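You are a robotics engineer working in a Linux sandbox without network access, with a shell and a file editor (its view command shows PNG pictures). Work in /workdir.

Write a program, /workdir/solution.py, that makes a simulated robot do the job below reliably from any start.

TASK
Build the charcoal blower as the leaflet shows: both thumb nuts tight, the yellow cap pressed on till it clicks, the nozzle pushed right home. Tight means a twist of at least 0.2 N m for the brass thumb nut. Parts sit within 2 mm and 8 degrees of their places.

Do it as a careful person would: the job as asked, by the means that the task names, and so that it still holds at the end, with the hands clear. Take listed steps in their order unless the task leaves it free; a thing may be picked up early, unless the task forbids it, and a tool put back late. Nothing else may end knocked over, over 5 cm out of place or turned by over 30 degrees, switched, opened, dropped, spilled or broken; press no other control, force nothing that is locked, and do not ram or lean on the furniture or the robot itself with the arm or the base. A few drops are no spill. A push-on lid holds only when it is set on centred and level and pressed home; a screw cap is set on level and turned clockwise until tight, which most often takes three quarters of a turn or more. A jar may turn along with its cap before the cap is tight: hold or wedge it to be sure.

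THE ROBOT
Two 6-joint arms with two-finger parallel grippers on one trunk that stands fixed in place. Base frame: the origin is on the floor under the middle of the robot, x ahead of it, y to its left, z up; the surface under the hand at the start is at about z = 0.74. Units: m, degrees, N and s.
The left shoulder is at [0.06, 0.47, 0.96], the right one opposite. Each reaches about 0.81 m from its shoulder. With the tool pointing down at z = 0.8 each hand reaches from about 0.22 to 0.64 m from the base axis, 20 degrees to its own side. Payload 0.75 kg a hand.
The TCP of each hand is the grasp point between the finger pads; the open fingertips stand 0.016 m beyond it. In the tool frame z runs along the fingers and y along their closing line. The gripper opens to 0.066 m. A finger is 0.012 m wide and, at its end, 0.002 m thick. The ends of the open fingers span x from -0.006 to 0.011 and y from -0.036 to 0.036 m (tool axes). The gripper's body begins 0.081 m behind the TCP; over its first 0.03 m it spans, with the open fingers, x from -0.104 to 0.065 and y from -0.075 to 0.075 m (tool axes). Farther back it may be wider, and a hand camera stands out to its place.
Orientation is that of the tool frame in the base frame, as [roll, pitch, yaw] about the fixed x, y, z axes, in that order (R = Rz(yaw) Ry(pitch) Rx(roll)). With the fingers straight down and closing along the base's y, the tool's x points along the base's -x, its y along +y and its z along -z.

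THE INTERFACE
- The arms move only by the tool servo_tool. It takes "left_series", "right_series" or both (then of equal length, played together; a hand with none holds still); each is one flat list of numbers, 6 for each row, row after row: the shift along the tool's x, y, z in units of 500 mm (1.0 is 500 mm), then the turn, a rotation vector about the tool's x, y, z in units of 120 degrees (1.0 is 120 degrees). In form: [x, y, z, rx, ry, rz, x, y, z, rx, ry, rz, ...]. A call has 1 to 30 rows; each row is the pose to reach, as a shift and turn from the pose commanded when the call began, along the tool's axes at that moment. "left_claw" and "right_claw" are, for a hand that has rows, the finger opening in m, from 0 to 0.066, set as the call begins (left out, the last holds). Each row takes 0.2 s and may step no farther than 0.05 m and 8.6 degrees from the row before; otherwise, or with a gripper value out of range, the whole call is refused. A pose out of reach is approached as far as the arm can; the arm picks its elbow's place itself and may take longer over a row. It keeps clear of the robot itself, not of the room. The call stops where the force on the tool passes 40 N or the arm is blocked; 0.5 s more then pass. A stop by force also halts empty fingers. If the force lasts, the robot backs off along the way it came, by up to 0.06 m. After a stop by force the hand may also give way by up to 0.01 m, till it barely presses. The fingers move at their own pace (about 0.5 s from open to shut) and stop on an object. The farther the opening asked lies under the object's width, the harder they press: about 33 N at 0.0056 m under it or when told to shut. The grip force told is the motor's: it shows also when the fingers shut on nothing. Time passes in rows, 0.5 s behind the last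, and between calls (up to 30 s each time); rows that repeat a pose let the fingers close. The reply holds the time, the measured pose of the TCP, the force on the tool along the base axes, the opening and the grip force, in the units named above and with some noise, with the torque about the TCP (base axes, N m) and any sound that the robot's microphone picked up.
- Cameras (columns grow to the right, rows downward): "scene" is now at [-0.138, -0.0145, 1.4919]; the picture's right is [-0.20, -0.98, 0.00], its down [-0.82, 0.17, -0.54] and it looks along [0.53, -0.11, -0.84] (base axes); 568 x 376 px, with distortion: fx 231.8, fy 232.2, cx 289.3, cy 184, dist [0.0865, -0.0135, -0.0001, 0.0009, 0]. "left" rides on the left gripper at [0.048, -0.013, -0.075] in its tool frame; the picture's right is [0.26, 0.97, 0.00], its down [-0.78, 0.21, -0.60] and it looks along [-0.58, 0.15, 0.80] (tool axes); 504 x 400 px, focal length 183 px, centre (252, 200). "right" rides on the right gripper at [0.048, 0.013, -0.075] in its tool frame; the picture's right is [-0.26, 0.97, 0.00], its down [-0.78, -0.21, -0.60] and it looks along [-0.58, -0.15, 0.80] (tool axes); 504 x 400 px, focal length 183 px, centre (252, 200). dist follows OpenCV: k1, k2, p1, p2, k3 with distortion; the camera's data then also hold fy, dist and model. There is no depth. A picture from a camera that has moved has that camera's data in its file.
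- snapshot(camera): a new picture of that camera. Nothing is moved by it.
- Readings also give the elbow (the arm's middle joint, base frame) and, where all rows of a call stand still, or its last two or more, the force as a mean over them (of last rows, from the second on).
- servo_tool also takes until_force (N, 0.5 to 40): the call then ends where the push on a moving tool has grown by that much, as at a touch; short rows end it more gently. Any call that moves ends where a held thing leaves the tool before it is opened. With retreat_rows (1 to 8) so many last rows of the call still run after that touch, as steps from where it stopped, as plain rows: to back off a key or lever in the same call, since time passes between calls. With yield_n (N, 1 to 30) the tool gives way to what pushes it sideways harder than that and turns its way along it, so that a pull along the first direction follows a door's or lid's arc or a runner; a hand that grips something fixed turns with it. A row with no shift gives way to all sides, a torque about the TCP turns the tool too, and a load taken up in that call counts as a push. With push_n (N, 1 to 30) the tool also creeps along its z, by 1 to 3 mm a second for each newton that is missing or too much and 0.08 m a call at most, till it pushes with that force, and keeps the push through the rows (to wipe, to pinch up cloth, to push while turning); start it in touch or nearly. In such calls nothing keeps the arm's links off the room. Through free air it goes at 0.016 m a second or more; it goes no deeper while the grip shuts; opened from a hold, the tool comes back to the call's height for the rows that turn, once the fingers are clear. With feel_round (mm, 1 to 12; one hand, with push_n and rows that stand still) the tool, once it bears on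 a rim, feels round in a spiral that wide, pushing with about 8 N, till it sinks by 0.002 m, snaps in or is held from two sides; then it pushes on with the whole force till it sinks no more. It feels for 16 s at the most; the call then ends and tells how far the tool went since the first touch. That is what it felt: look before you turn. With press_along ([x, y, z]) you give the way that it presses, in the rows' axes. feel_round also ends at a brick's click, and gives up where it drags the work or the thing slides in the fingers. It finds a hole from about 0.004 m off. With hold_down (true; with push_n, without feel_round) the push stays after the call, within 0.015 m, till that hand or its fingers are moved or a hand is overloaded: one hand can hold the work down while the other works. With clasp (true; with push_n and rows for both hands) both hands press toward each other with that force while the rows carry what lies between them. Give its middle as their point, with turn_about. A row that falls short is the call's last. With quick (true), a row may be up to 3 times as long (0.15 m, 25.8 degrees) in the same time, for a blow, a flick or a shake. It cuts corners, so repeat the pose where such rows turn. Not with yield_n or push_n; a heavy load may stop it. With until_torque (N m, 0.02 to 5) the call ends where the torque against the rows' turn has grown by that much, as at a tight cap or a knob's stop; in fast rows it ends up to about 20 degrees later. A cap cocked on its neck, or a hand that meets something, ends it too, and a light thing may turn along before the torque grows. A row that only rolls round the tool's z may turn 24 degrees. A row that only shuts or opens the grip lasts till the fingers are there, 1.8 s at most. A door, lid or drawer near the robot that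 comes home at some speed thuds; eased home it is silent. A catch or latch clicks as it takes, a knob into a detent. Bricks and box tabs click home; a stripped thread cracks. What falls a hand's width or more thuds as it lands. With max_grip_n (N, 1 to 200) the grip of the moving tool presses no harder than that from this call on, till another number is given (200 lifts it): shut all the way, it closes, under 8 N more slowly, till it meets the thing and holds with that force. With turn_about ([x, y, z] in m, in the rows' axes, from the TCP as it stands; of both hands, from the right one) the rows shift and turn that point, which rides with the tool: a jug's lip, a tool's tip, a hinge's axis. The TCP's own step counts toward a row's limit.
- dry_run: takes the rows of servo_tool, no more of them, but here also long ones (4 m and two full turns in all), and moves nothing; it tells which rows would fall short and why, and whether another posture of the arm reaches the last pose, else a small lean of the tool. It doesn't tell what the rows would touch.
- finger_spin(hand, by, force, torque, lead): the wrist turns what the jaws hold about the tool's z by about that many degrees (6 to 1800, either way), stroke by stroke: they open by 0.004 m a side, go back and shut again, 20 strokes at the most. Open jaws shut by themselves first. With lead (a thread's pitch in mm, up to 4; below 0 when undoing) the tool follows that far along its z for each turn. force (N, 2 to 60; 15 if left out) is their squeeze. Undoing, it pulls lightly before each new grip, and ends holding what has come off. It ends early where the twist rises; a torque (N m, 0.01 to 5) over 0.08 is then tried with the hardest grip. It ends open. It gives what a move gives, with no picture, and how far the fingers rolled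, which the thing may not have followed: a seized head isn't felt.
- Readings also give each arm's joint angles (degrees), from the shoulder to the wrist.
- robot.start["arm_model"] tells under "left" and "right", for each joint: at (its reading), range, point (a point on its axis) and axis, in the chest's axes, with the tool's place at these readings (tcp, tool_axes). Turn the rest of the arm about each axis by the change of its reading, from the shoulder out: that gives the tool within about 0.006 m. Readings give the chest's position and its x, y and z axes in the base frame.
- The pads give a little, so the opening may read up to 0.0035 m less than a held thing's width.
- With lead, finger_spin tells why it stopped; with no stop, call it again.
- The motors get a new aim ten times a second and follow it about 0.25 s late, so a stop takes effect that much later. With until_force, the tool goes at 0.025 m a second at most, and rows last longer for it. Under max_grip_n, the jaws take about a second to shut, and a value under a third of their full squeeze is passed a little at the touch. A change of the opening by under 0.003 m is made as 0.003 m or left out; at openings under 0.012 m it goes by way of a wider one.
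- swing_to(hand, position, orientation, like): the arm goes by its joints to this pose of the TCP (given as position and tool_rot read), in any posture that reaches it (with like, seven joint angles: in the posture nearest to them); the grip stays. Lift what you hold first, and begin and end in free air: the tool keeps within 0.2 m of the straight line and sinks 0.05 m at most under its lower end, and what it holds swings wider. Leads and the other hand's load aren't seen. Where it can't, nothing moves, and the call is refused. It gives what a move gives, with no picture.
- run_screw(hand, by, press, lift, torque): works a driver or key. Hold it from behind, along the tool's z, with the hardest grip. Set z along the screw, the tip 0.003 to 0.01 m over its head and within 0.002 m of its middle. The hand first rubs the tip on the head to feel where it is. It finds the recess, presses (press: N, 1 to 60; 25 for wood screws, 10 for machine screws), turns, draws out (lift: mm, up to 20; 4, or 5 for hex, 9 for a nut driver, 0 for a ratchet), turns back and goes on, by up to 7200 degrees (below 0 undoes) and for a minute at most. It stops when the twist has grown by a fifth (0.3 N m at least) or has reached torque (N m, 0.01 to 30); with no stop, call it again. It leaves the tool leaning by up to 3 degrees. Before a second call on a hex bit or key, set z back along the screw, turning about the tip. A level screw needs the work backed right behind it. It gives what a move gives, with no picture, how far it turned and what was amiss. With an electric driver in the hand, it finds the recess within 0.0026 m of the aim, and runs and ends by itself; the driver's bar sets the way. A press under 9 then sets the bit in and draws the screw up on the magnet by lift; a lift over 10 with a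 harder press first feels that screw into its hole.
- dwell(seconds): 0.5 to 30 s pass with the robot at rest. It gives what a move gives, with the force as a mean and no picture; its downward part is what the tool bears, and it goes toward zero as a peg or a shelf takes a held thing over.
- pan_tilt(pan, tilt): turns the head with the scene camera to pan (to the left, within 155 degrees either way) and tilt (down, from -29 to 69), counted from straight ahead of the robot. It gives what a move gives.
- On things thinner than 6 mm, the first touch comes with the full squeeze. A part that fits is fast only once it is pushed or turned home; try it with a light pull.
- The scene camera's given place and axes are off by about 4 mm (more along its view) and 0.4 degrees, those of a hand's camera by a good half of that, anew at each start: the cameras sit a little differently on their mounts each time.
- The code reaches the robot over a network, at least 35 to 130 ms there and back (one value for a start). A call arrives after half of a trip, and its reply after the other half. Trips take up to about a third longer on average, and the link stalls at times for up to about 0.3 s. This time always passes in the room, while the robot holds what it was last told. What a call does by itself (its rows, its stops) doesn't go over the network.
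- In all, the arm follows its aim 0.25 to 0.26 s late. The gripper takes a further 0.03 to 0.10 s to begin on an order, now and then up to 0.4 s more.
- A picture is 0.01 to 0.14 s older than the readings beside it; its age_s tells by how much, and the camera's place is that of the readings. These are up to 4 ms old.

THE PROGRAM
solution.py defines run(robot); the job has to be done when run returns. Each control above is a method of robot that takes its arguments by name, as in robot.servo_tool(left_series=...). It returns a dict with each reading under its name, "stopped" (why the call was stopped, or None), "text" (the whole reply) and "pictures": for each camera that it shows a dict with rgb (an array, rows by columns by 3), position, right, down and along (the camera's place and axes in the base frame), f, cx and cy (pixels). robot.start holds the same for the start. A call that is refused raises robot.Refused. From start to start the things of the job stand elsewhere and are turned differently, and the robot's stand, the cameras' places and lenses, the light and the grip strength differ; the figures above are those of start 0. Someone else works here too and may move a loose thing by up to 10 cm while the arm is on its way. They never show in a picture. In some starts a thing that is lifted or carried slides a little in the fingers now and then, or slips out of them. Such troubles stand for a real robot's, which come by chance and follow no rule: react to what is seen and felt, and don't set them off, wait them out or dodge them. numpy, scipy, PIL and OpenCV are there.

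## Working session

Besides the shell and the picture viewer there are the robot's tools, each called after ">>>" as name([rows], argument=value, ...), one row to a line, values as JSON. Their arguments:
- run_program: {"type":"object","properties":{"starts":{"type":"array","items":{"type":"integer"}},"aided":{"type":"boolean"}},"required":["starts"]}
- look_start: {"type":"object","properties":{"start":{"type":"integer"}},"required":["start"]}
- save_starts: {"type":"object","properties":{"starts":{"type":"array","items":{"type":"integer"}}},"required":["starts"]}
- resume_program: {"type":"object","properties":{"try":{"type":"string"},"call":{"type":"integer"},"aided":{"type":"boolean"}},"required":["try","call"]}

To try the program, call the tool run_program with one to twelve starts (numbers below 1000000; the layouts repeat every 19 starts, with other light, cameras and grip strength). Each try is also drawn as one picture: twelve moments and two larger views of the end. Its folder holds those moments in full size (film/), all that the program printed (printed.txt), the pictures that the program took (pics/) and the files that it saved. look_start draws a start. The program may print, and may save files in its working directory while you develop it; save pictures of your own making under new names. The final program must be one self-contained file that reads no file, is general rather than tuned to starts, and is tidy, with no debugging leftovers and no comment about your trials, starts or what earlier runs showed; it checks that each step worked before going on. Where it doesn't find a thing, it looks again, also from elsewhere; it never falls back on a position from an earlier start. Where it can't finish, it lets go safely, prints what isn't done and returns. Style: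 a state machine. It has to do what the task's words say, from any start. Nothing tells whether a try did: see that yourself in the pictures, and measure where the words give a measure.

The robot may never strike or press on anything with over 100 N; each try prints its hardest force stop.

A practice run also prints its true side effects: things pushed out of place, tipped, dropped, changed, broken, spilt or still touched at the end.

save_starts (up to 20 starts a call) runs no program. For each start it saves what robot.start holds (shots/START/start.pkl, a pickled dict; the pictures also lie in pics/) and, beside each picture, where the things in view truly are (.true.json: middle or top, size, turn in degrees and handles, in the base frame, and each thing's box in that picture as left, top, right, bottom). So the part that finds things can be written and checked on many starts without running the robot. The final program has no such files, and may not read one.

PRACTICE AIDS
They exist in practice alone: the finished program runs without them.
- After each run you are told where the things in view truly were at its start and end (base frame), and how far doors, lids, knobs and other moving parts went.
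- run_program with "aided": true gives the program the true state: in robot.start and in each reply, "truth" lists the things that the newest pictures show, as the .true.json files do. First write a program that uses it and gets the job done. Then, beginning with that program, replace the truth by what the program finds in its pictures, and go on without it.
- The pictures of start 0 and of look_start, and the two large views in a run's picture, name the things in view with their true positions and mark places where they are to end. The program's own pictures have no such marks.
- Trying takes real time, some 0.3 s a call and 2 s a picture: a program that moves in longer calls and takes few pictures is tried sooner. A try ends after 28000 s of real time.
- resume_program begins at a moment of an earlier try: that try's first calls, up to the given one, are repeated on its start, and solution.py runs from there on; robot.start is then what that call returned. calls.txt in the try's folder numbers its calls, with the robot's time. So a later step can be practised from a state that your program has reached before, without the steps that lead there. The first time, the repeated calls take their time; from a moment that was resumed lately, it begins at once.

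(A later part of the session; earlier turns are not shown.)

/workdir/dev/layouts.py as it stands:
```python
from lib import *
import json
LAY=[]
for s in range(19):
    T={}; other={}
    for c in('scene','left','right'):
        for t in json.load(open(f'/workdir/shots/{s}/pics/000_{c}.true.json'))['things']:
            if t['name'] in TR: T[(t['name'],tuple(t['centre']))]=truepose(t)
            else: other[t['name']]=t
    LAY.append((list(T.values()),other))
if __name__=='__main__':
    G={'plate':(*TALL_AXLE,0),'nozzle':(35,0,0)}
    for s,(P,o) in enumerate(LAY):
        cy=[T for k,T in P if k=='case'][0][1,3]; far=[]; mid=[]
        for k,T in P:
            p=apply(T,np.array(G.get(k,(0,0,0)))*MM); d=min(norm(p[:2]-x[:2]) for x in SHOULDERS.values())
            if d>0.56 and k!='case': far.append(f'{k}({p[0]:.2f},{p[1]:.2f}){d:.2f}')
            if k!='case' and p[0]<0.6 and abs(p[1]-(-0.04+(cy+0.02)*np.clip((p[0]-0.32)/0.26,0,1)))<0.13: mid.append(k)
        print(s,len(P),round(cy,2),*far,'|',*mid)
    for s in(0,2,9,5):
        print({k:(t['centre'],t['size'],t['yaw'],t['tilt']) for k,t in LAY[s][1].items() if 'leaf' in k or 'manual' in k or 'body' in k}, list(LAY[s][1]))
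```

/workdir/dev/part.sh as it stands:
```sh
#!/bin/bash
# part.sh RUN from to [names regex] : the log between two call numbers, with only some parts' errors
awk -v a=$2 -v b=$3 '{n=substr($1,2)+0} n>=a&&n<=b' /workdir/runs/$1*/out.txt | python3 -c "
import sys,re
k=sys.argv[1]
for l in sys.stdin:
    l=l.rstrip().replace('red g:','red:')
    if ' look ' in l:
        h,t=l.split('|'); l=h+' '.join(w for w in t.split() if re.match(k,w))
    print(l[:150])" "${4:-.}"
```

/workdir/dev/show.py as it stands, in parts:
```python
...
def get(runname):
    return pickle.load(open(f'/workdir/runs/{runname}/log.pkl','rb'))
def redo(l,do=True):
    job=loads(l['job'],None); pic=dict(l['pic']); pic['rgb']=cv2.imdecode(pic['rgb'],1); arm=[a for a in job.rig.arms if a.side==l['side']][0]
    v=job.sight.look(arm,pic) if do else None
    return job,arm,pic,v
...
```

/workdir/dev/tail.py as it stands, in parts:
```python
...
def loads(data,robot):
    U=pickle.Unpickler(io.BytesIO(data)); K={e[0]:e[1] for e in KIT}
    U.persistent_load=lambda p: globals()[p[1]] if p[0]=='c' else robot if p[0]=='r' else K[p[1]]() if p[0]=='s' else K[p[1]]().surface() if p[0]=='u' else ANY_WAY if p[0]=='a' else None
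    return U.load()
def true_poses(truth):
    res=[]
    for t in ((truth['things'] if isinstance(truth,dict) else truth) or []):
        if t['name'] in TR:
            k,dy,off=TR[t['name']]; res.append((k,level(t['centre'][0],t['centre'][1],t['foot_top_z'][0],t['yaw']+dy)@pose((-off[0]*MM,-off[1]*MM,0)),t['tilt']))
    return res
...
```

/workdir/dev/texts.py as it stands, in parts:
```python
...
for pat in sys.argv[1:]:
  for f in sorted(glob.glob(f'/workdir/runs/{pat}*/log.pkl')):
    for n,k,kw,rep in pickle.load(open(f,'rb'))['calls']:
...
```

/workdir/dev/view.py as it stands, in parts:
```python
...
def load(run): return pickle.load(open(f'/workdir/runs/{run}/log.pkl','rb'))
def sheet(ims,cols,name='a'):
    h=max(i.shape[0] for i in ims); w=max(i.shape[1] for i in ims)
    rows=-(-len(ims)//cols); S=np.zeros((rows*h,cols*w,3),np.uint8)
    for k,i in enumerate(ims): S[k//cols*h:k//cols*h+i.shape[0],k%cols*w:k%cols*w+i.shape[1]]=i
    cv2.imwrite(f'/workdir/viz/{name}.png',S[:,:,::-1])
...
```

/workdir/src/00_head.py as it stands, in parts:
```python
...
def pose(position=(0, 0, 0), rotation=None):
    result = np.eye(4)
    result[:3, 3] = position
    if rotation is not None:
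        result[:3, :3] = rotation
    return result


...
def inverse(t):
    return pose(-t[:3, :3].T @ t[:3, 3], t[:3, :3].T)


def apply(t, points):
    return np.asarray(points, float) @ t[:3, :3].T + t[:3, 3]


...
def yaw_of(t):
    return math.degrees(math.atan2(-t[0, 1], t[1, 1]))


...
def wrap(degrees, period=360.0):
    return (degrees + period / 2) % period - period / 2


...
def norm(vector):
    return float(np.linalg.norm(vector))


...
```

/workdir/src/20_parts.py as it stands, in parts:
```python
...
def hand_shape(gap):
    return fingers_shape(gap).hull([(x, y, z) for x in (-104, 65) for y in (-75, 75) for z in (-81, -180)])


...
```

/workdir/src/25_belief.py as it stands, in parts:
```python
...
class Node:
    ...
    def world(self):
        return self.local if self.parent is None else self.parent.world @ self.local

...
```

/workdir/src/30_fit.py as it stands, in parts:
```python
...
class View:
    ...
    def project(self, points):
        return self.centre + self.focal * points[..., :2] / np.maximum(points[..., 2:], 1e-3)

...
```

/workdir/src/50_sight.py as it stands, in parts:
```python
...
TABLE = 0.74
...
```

View /workdir/viz/a.png

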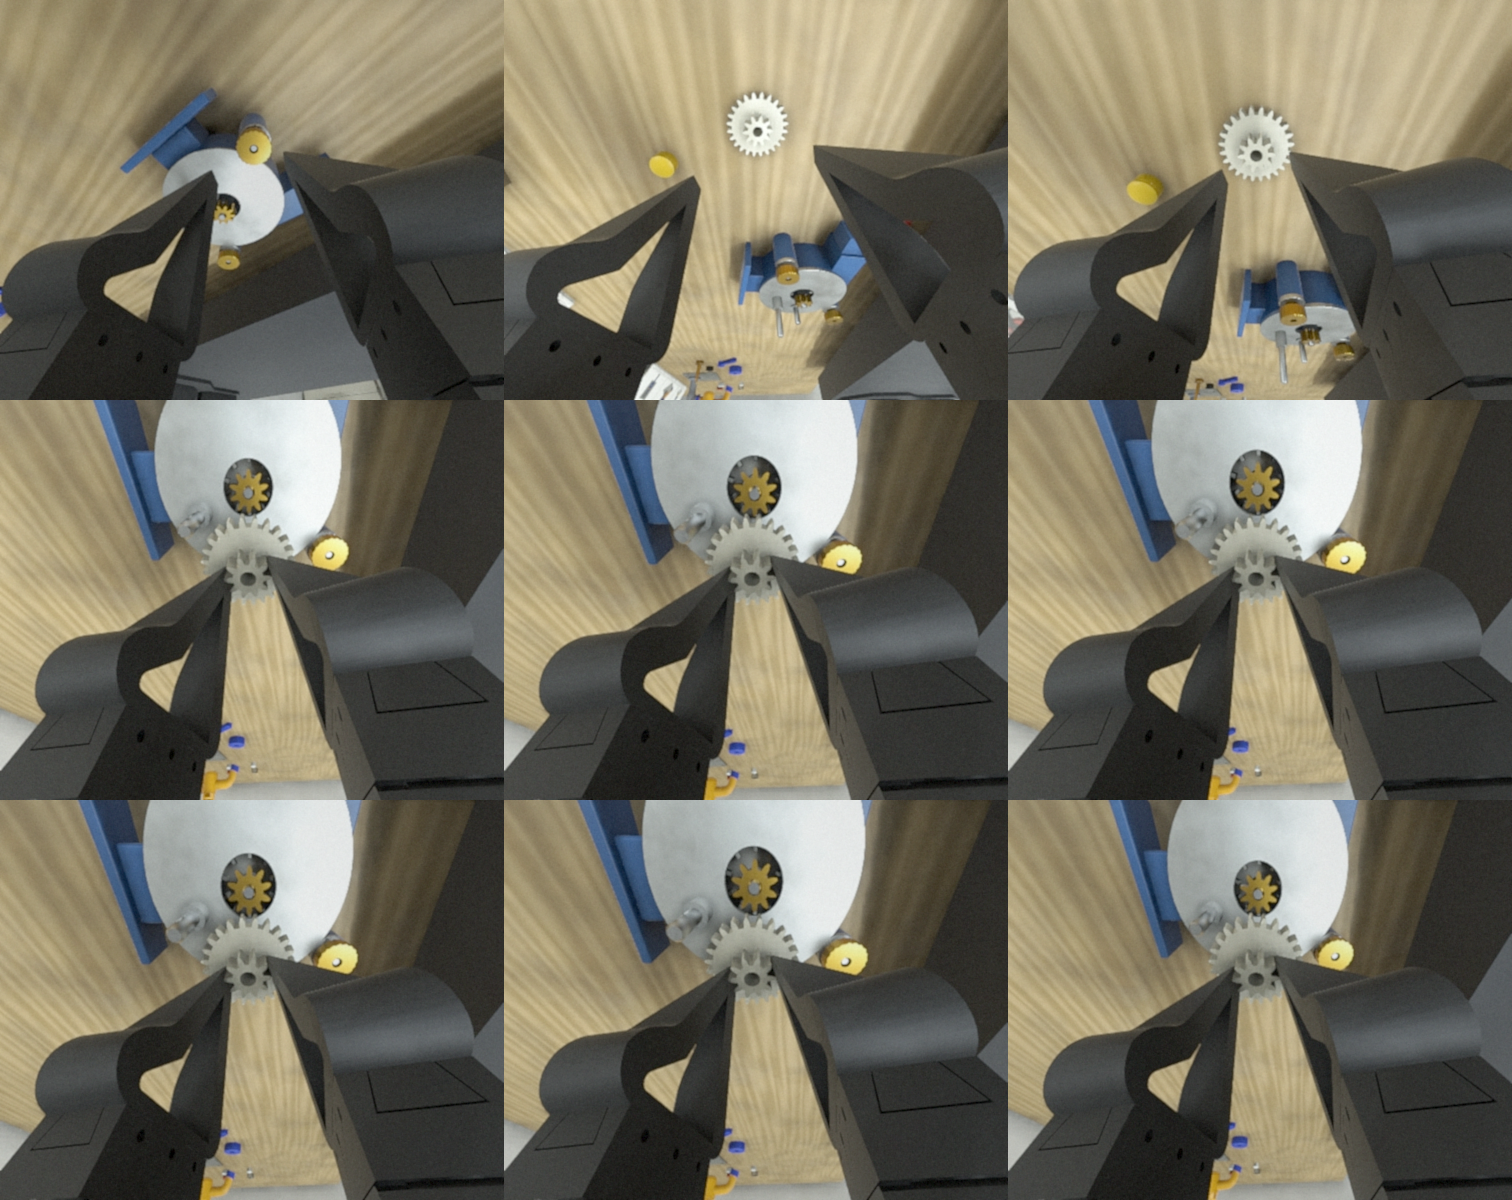

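```bash
cd /workdir/dev; ./part.sh 040_start135 205 262 'plat' | grep -v 'look [0-9]* [lr] *$'; python3 show.py 040_start135 57 58 59 60 61 62 f=all d=0 >/dev/null
```

```text
[214]   settle failed 10 [ 0.79 -0.16  1.52] [ 0.11  0.38 -0.11] [-16.  66.  49. -14.  21.  17.]
[215]   gap 13.2 of 14.0
[218]  look 54 l plate:-2,-2,7,-1d,t4
[223]  look 55 l plate:-4,-4,-0,-1d
[223] == take_stock t=336
[223] == fetch t=336
[223] take plate left lean 0 askew -24  [0.46 0.24]
[225]  look 56 l plate:-4,-3,0,-1d
[228]  look 57 l plate:-4,-3,0,-1d
[231]   gap 13.1 of 14.0
[232] == line_up t=352
[233] servo_tool stopped in row 14 (left hand): the held thing left the tool; the commanded pose is now the measured one
[233] >> Setback in line_up: the plate has slipped in the fingers.
[233]   off [61.1 66.4 36.8] yaw -19.3 tilt 0.7
[233] == recover t=356
[236] == take_stock t=359
[236] == search t=359
```

View /workdir/viz/a.png

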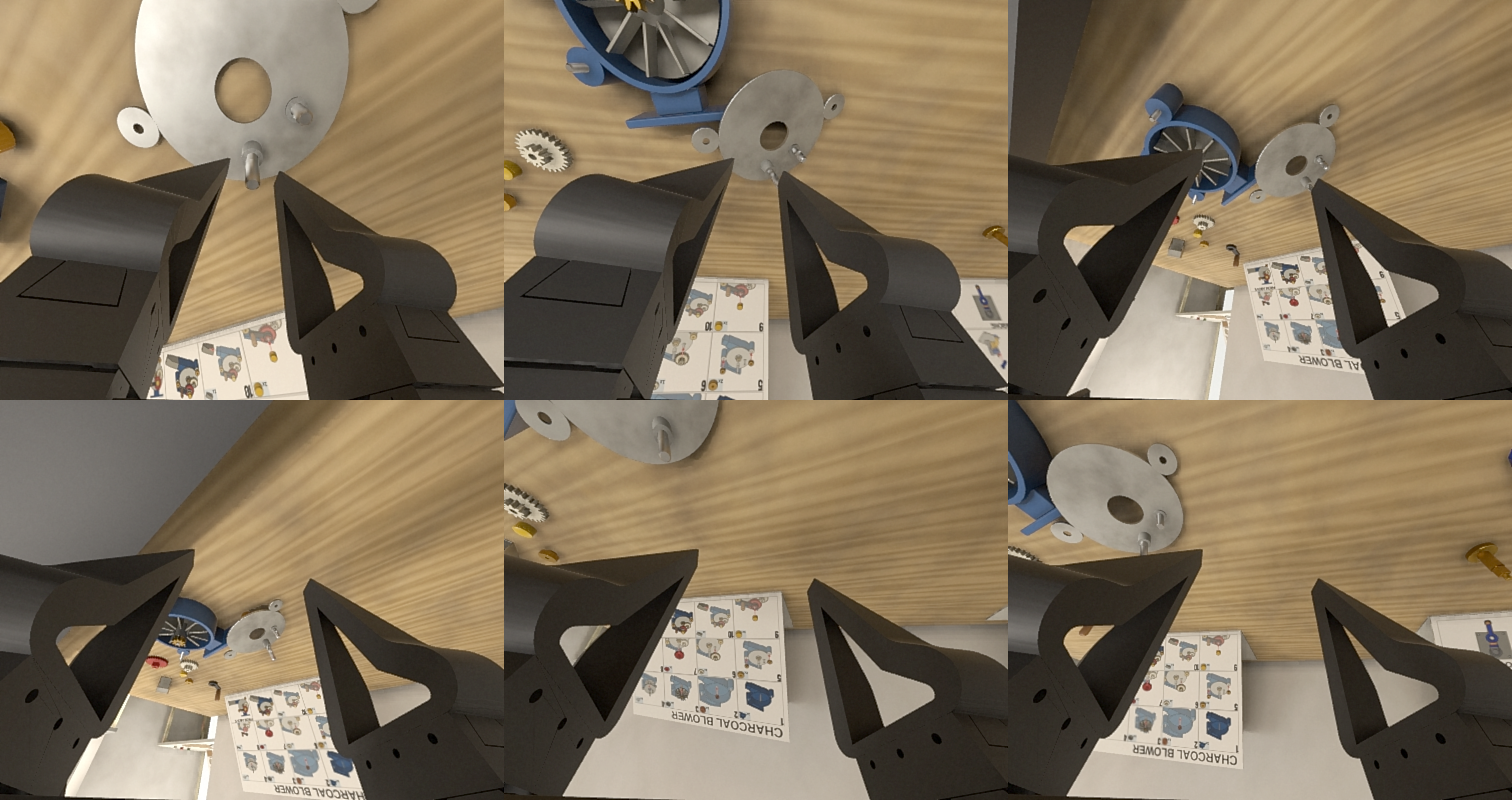

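```bash
cd /workdir/dev; cat > tmp.py <<'E'
from show import *
ims=[]
for r,i in(('040_start135',60),('040_start129',109),('040_start130',170),('040_start130',200)):
    job,arm,pic,v=redo(get(r)['looks'][i])
    X,Y=np.meshgrid(np.arange(0.10,0.40,0.001),np.arange(0.25,-0.25,-0.001)); P=apply(inverse(v.camera.world),np.dstack([X,Y,X*0+TABLE]).reshape(-1,3)); px=v.project(P).reshape(*X.shape,2).astype(np.float32)
    im=cv2.remap(v.rgb,px[...,0],px[...,1],cv2.INTER_LINEAR); im=(255*(im/255)**0.7).astype(np.uint8)
    for x in(50,100,125): im[::6,x]=(255,0,0)
    ims.append(im); print(v.camera.world[:3,3])
sheet(ims,4)
# body
import re
ev=[];ok=[]
for f in sorted(glob.glob('/workdir/runs/03[5-7]*/log.pkl')+glob.glob('/workdir/runs/040*/log.pkl')):
    for n,k,kw,rep in pickle.load(open(f,'rb'))['calls']:
        for s in('left','right'):
            if s+'_position' not in rep or rep[s+'_position'][0]>0.29: continue
            T=pose(rep[s+'_position'],Rotation.from_euler('xyz',rep[s+'_tool_rot'],degrees=True).as_matrix()); c=apply(T,hand_shape(round(rep[s+'_finger_gap'],3)).corners); c=c[-8:]
            e=c[np.argsort(c[:,0]+0.7*c[:,2])[0]]
            (ev if s+' hand out of reach' in rep['text'] and 'body' in rep['text'] else ok).append((e[0],e[2]))
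ev,ok=np.array(ev)*1000,np.array(ok)*1000
print('events',[tuple(map(int,e)) for e in ev])
for z in range(810,930,10):
    m=(ok[:,1]>=z)&(ok[:,1]<z+10); print(z,m.sum(),np.sort(ok[m,0])[:4].round())
E
python3 tmp.py
```

```text
[0.17 0.29 0.96]
[ 0.3  -0.02  0.91]
[ 0.36 -0.28  0.96]
[ 0.24 -0.44  1.  ]
events [(153, 823), (149, 852), (151, 846), (151, 846), (152, 824), (153, 819), (159, 859), (157, 859), (157, 859), (109, 867), (82, 938), (82, 939), (82, 939), (82, 939), (149, 862), (149, 817), (146, 823), (146, 851), (148, 866), (148, 839), (151, 872), (152, 849), (152, 834), (148, 869)]
810 73 [147. 148. 148. 148.]
820 231 [145. 145. 146. 146.]
830 406 [147. 148. 148. 148.]
840 216 [145. 146. 147. 147.]
850 94 [147. 148. 149. 149.]
860 124 [109. 109. 110. 110.]
870 244 [102. 102. 102. 102.]
880 1675 [105. 116. 116. 116.]
890 1226 [115. 115. 115. 115.]
900 217 [ 99. 110. 127. 128.]
910 19 [ 94. 105. 121. 121.]
920 44 [ 89. 114. 137. 138.]
```

View /workdir/viz/a.png

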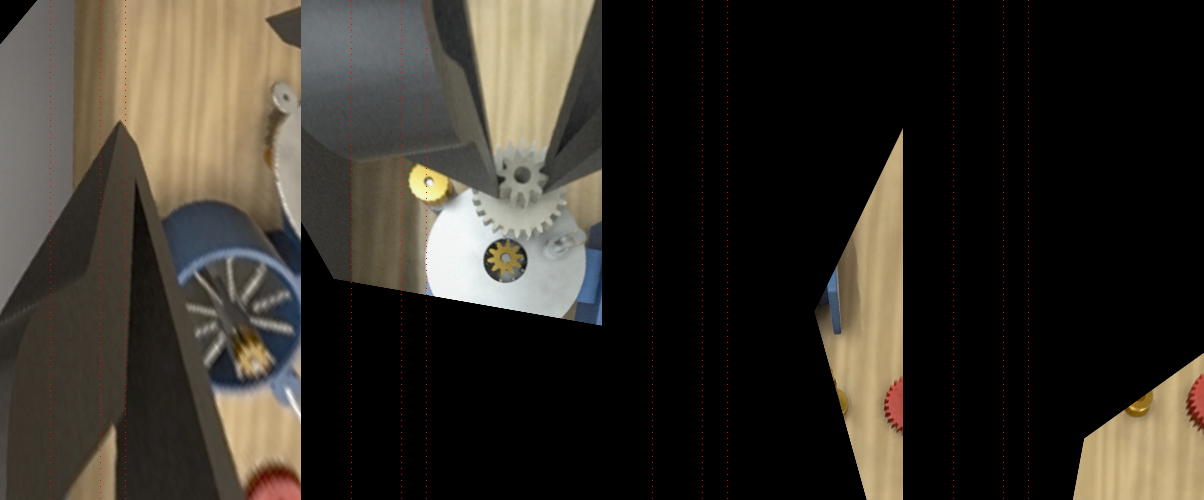

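```bash
cd /workdir/dev; cat > slips.py <<'E'
from show import *
import re
S=[]
for pat in sys.argv[1:]:
  for f in sorted(glob.glob(f'/workdir/runs/{pat}*/log.pkl')):
    D=pickle.load(open(f,'rb')); C={c[0]:c for c in D['calls']}
    for n,st,b in D['checks'][::12]:
        S+=[a.sag for a in loads(b,None).rig.arms] if '130' not in f else []
    for l in open(f.replace('log.pkl','out.txt')):
        m=re.match(r'\[(\d+)\] >> Setback in (\w+): the (.*) has slipped',l)
        if m:
            n=int(m[1]); job=loads([c for c in D['checks'] if c[0]==n][0][2],None); arm=job.rig.moved; p=arm.held.part
            after=[(T,tl) for L in D['looks'] if L['n']>n for k,T,tl in true_poses(L['truth']) if k==p.name and norm(T[:2,3]-p.world[:2,3])<0.08][:1]
            print(f.split('/')[-2],n,m[2],p.name,'h',round((p.world[2,3]-TABLE)*1000),'from case',round(norm(p.world[:2,3]-job.case.world[:2,3])*1000),'gap',arm.gap,*[(((T[:3,3]-(*p.world[:2,3],TABLE))*1000).round(),tl,round(wrap(yaw_of(T)-yaw_of(p.world)))) for T,tl in after])
S=np.array(S); print(S.min(0),S.max(0),np.percentile(S,[1,50,99],axis=0))
E
python3 slips.py 035 036 037 040
```

```text
037_start114 376 line_up nut h 81 from case 101 gap 0.0 (array([ 40., -21.,   0.]), 0, -95)
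037_start114 610 line_up red gear h 105 from case 344 gap 0.0 (array([-6., -8.,  0.]), 0, -90)
037_start121 372 fetch nut h 65 from case 222 gap 0.0 (array([-9., 16., -7.]), 42, -44)
037_start124 82 clear_way crank h 38 from case 189 gap 0.0 (array([ 39., -58.,   0.]), 0, 9)
037_start124 245 line_up plate h 84 from case 344 gap 0.0 (array([-25.,  10.,   0.]), 0, 9)
037_start124 463 line_up nut h 82 from case 67 gap 0.0 (array([-10.,  -9.,  84.]), 0, 72)
037_start124 483 fetch nut h 13 from case 176 gap 0.0 (array([-9., -6.,  0.]), 180, 60)
037_start124 500 line_up nut h 81 from case 167 gap 0.0 (array([ 13., -11.,   0.]), 0, 131)
040_start125 170 line_up fan h 83 from case 267 gap 0.0 (array([-1., -3.,  0.]), 0, -75)
040_start132 530 line_up cream gear h 108 from case 98 gap 0.0 (array([ 16., -14.,   0.]), 0, -10)
040_start133 588 fetch red gear h 21 from case 348 gap 0.0 (array([46., 19.,  0.]), 0, -82)
040_start135 164 fetch fan h 17 from case 369 gap 0.0 (array([0., 4., 0.]), 0, 37)
040_start135 233 line_up plate h 77 from case 90 gap 0.0 (array([55., 38., -3.]), 22, -21)
[-4.21 -2.65 -3.99 -3.35 -0.87 -0.92] [1.42 1.82 1.59 5.53 8.48 2.87] [[-0.34 -0.18 -0.14 -0.85 -0.44 -0.45]
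 [ 0.    1.02  0.5   0.    0.08 -0.01]
 [ 0.32  1.67  1.11  0.64  0.55  0.58]]
```

```bash
cd /workdir/dev; ./part.sh 037_start124 455 520 'nut' | grep -v 'look [0-9]* [lr] *$'
```

```text
[456]  look 102 r nut:12,5,0
[461]   gap 23.4 of 25.4
[462] == line_up t=661
[463] servo_tool stopped in row 9 (right hand): the held thing left the tool; the commanded pose is now the measured one
[463] >> Setback in line_up: the nut has slipped in the fingers.
[463]   off [-1.9  4.9 37.5] yaw -0.0 tilt 0.7
[463] == recover t=664
[466] == take_stock t=667
[466] == search t=667
[468]  look 104 r +nut nut:7,4,-0,t180
[468] == take_stock t=670
[468] == fetch t=670
[468] take nut right lean 0 askew -28  [ 0.42 -0.14]
[470]  look 105 r nut:10,4,-0,t180
[478]  look 106 r nut:10,4,-0,t180
[482]   gap 23.4 of 25.4
[483] servo_tool stopped in row 3 (right hand): the held thing left the tool; the commanded pose is now the measured one
[483] >> Setback in fetch: the nut has slipped in the fingers.
[483] == recover t=691
[486]  look 107 r nut:10,5,-0,t180
[486] == take_stock t=694
[486] == fetch t=694
[486] take nut right lean 0 askew 32  [ 0.42 -0.14]
[488]  look 108 r nut:11,4,-0,t180
[491]  look 109 r nut:11,4,-0,t180
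[498]   gap 23.4 of 25.4
[499] == line_up t=712
[500] servo_tool stopped in row 4 (right hand): the held thing left the tool; the commanded pose is now the measured one
[500] >> Setback in line_up: the nut has slipped in the fingers.
[500]   off [ 76.7 -60.4  37.2] yaw -0.0 tilt 0.1
[500] == recover t=713
[503] == take_stock t=716
[503] == fetch t=716
[503] take nut right lean 0 askew 31  [ 0.43 -0.14]
[505]  look 111 r nut:11,5,0
[509]  look 112 r nut:10,5,0
[513]   gap 23.8 of 25.4
[514] == line_up t=731
[516]  look 113 r nut:10,6,-0
[518]  look 114 r nut:10,6,0,t1
```

```bash
cd /workdir/dev; python3 show.py 037_start124 104 105 106 109 111 112 f=nut r=32 w=380 d=0; cp ../viz/a.png ../viz/b.png;  python3 show.py 039_start121 1 2 5 6 f=nut r=32 w=380 d=0 c=4; python3 -c "
import cv2,numpy as np
a,b=cv2.imread('/workdir/viz/b.png'),cv2.imread('/workdir/viz/a.png'); b=cv2.resize(b,(a.shape[1],b.shape[0]*a.shape[1]//b.shape[1])); cv2.imwrite('/workdir/viz/a.png',np.vstack([a,b]))"
```

```text
104
105 crank:s0.75,c0.63,h0.38,u2.1 red gear:s0.85,c0.99,h1.00,u2.7 nut:s0.71,c1.00,h0.99,u1.6
106 crank:s0.70,c0.45,h0.22,u1.0 red gear:s0.87,c0.98,h1.01,u1.1 nut:s0.72,c1.00,h0.99,u2.1
109 crank:s0.77,c0.59,h0.21,u0.8 red gear:s0.82,c0.98,h0.38,u0.9 nut:s0.77,c1.00,h0.99,u2.1
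111 crank:s0.80,c0.58,h0.26,u0.8 red gear:s0.82,c0.98,h0.48,u0.4 nut:s0.83,c1.00,h0.99,u0.5
112 crank:s0.70,c0.51,h0.16,u0.9 red gear:s0.82,c0.98,h0.22,u0.6 cream gear:s0.86,c0.94,h0.57,u0.4 nut:s0.84,c1.00,h1.00,u0.5
1 nut:s0.88,c0.58,h1.00,u0.6
2 nut:s0.90,c0.91,h0.99,u0.6
5 nut:s0.83,c0.99,h0.99,u0.2
6 nut:s0.81,c0.99,h1.00,u0.3
```

View /workdir/viz/a.png

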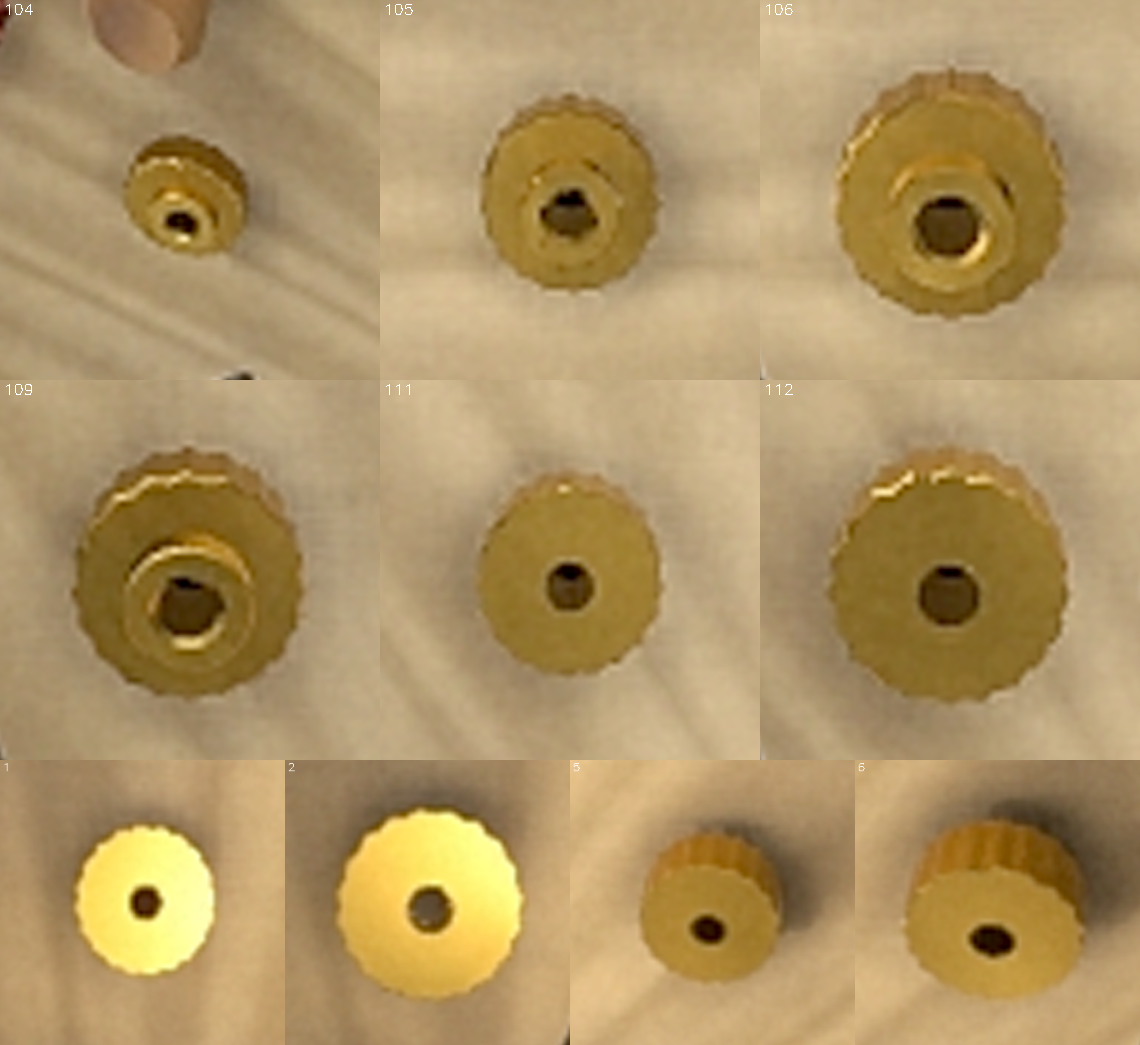

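```bash
cd /workdir/dev; ./part.sh 035_start104 625 675 'crank' | grep -v 'look [0-9]* [lr] *$'; grep -h '+crank\|-crank' ../runs/035_start104/out.txt | cut -c1-150; python3 - <<'E'
from layouts import *
for s,(P,o) in enumerate(LAY):
    cy=[T for k,T in P if k=='case'][0][1,3]; ys=[T[1,3]-cy for k,T in P]; xs=[T[0,3] for k,T in P]
    print(s,round(cy,3),round(min(ys),2),round(max(ys),2),round(min(xs),2),round(max(xs),2),{k[:12]:round(t['centre'][1]-cy,2) for k,t in o.items() if s==0})
E
```

```text
[626]   off [-0.  -0.1 -0.7] yaw 0.8 tilt 0.2
[626] == take_stock t=926
[626] == fetch t=926
[626] take crank right lean 0 askew -134  [ 0.25 -0.52]
[630]  look 132 r crank:-318,-447,-0,-14d
[637]  look 133 r crank:-317,-448,-0,-14d
[648]   settle failed 10 [-36.34   6.3   87.42] [-3.66  4.79 -0.47] [-14. -18. 155.  -5.  49. 141.]
[649] >> Setback: the fingers missed the crank.
[649] == recover t=956
[652] == take_stock t=959
[652] == fetch t=959
[652] take crank right lean 0 askew -137  [ 0.25 -0.52]
[654]  look 135 r crank:-318,-447,-0,-13d
[663] >> Setback: the crank doesn't show where it was.
[663] == recover t=969
[666] == take_stock t=972
[666] == search t=972
[0]  look 1 r +nozzle +crank | nozzl:28,9,0,3d crank:-293,-452,0,-12d
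[680]  look 144 r +crank | nozzl:9,4,-0,0d crank:7,6,-0,1d
0 -0.02 -0.35 0.25 0.34 0.68 {}
1 0.08 -0.42 0.32 0.35 0.66 {}
2 -0.02 -0.31 0.3 0.3 0.75 {}
3 -0.12 -0.35 0.32 0.28 0.76 {}
4 -0.02 -0.34 0.31 0.31 0.63 {}
5 0.08 -0.41 0.25 0.34 0.64 {}
6 -0.02 -0.33 0.33 0.28 0.64 {}
7 0.03 -0.38 0.34 0.32 0.68 {}
8 0.13 -0.39 0.23 0.28 0.69 {}
9 0.13 -0.38 0.21 0.33 0.58 {}
10 -0.02 -0.25 0.28 0.36 0.58 {}
11 0.08 -0.42 0.29 0.39 0.6 {}
12 0.03 -0.39 0.3 0.36 0.62 {}
13 0.08 -0.38 0.27 0.38 0.63 {}
14 -0.02 -0.35 0.34 0.29 0.74 {}
15 -0.02 -0.33 0.28 0.32 0.66 {}
16 0.08 -0.34 0.18 0.3 0.65 {}
17 -0.02 -0.38 0.33 0.3 0.61 {}
18 -0.02 -0.37 0.26 0.31 0.7 {}
```

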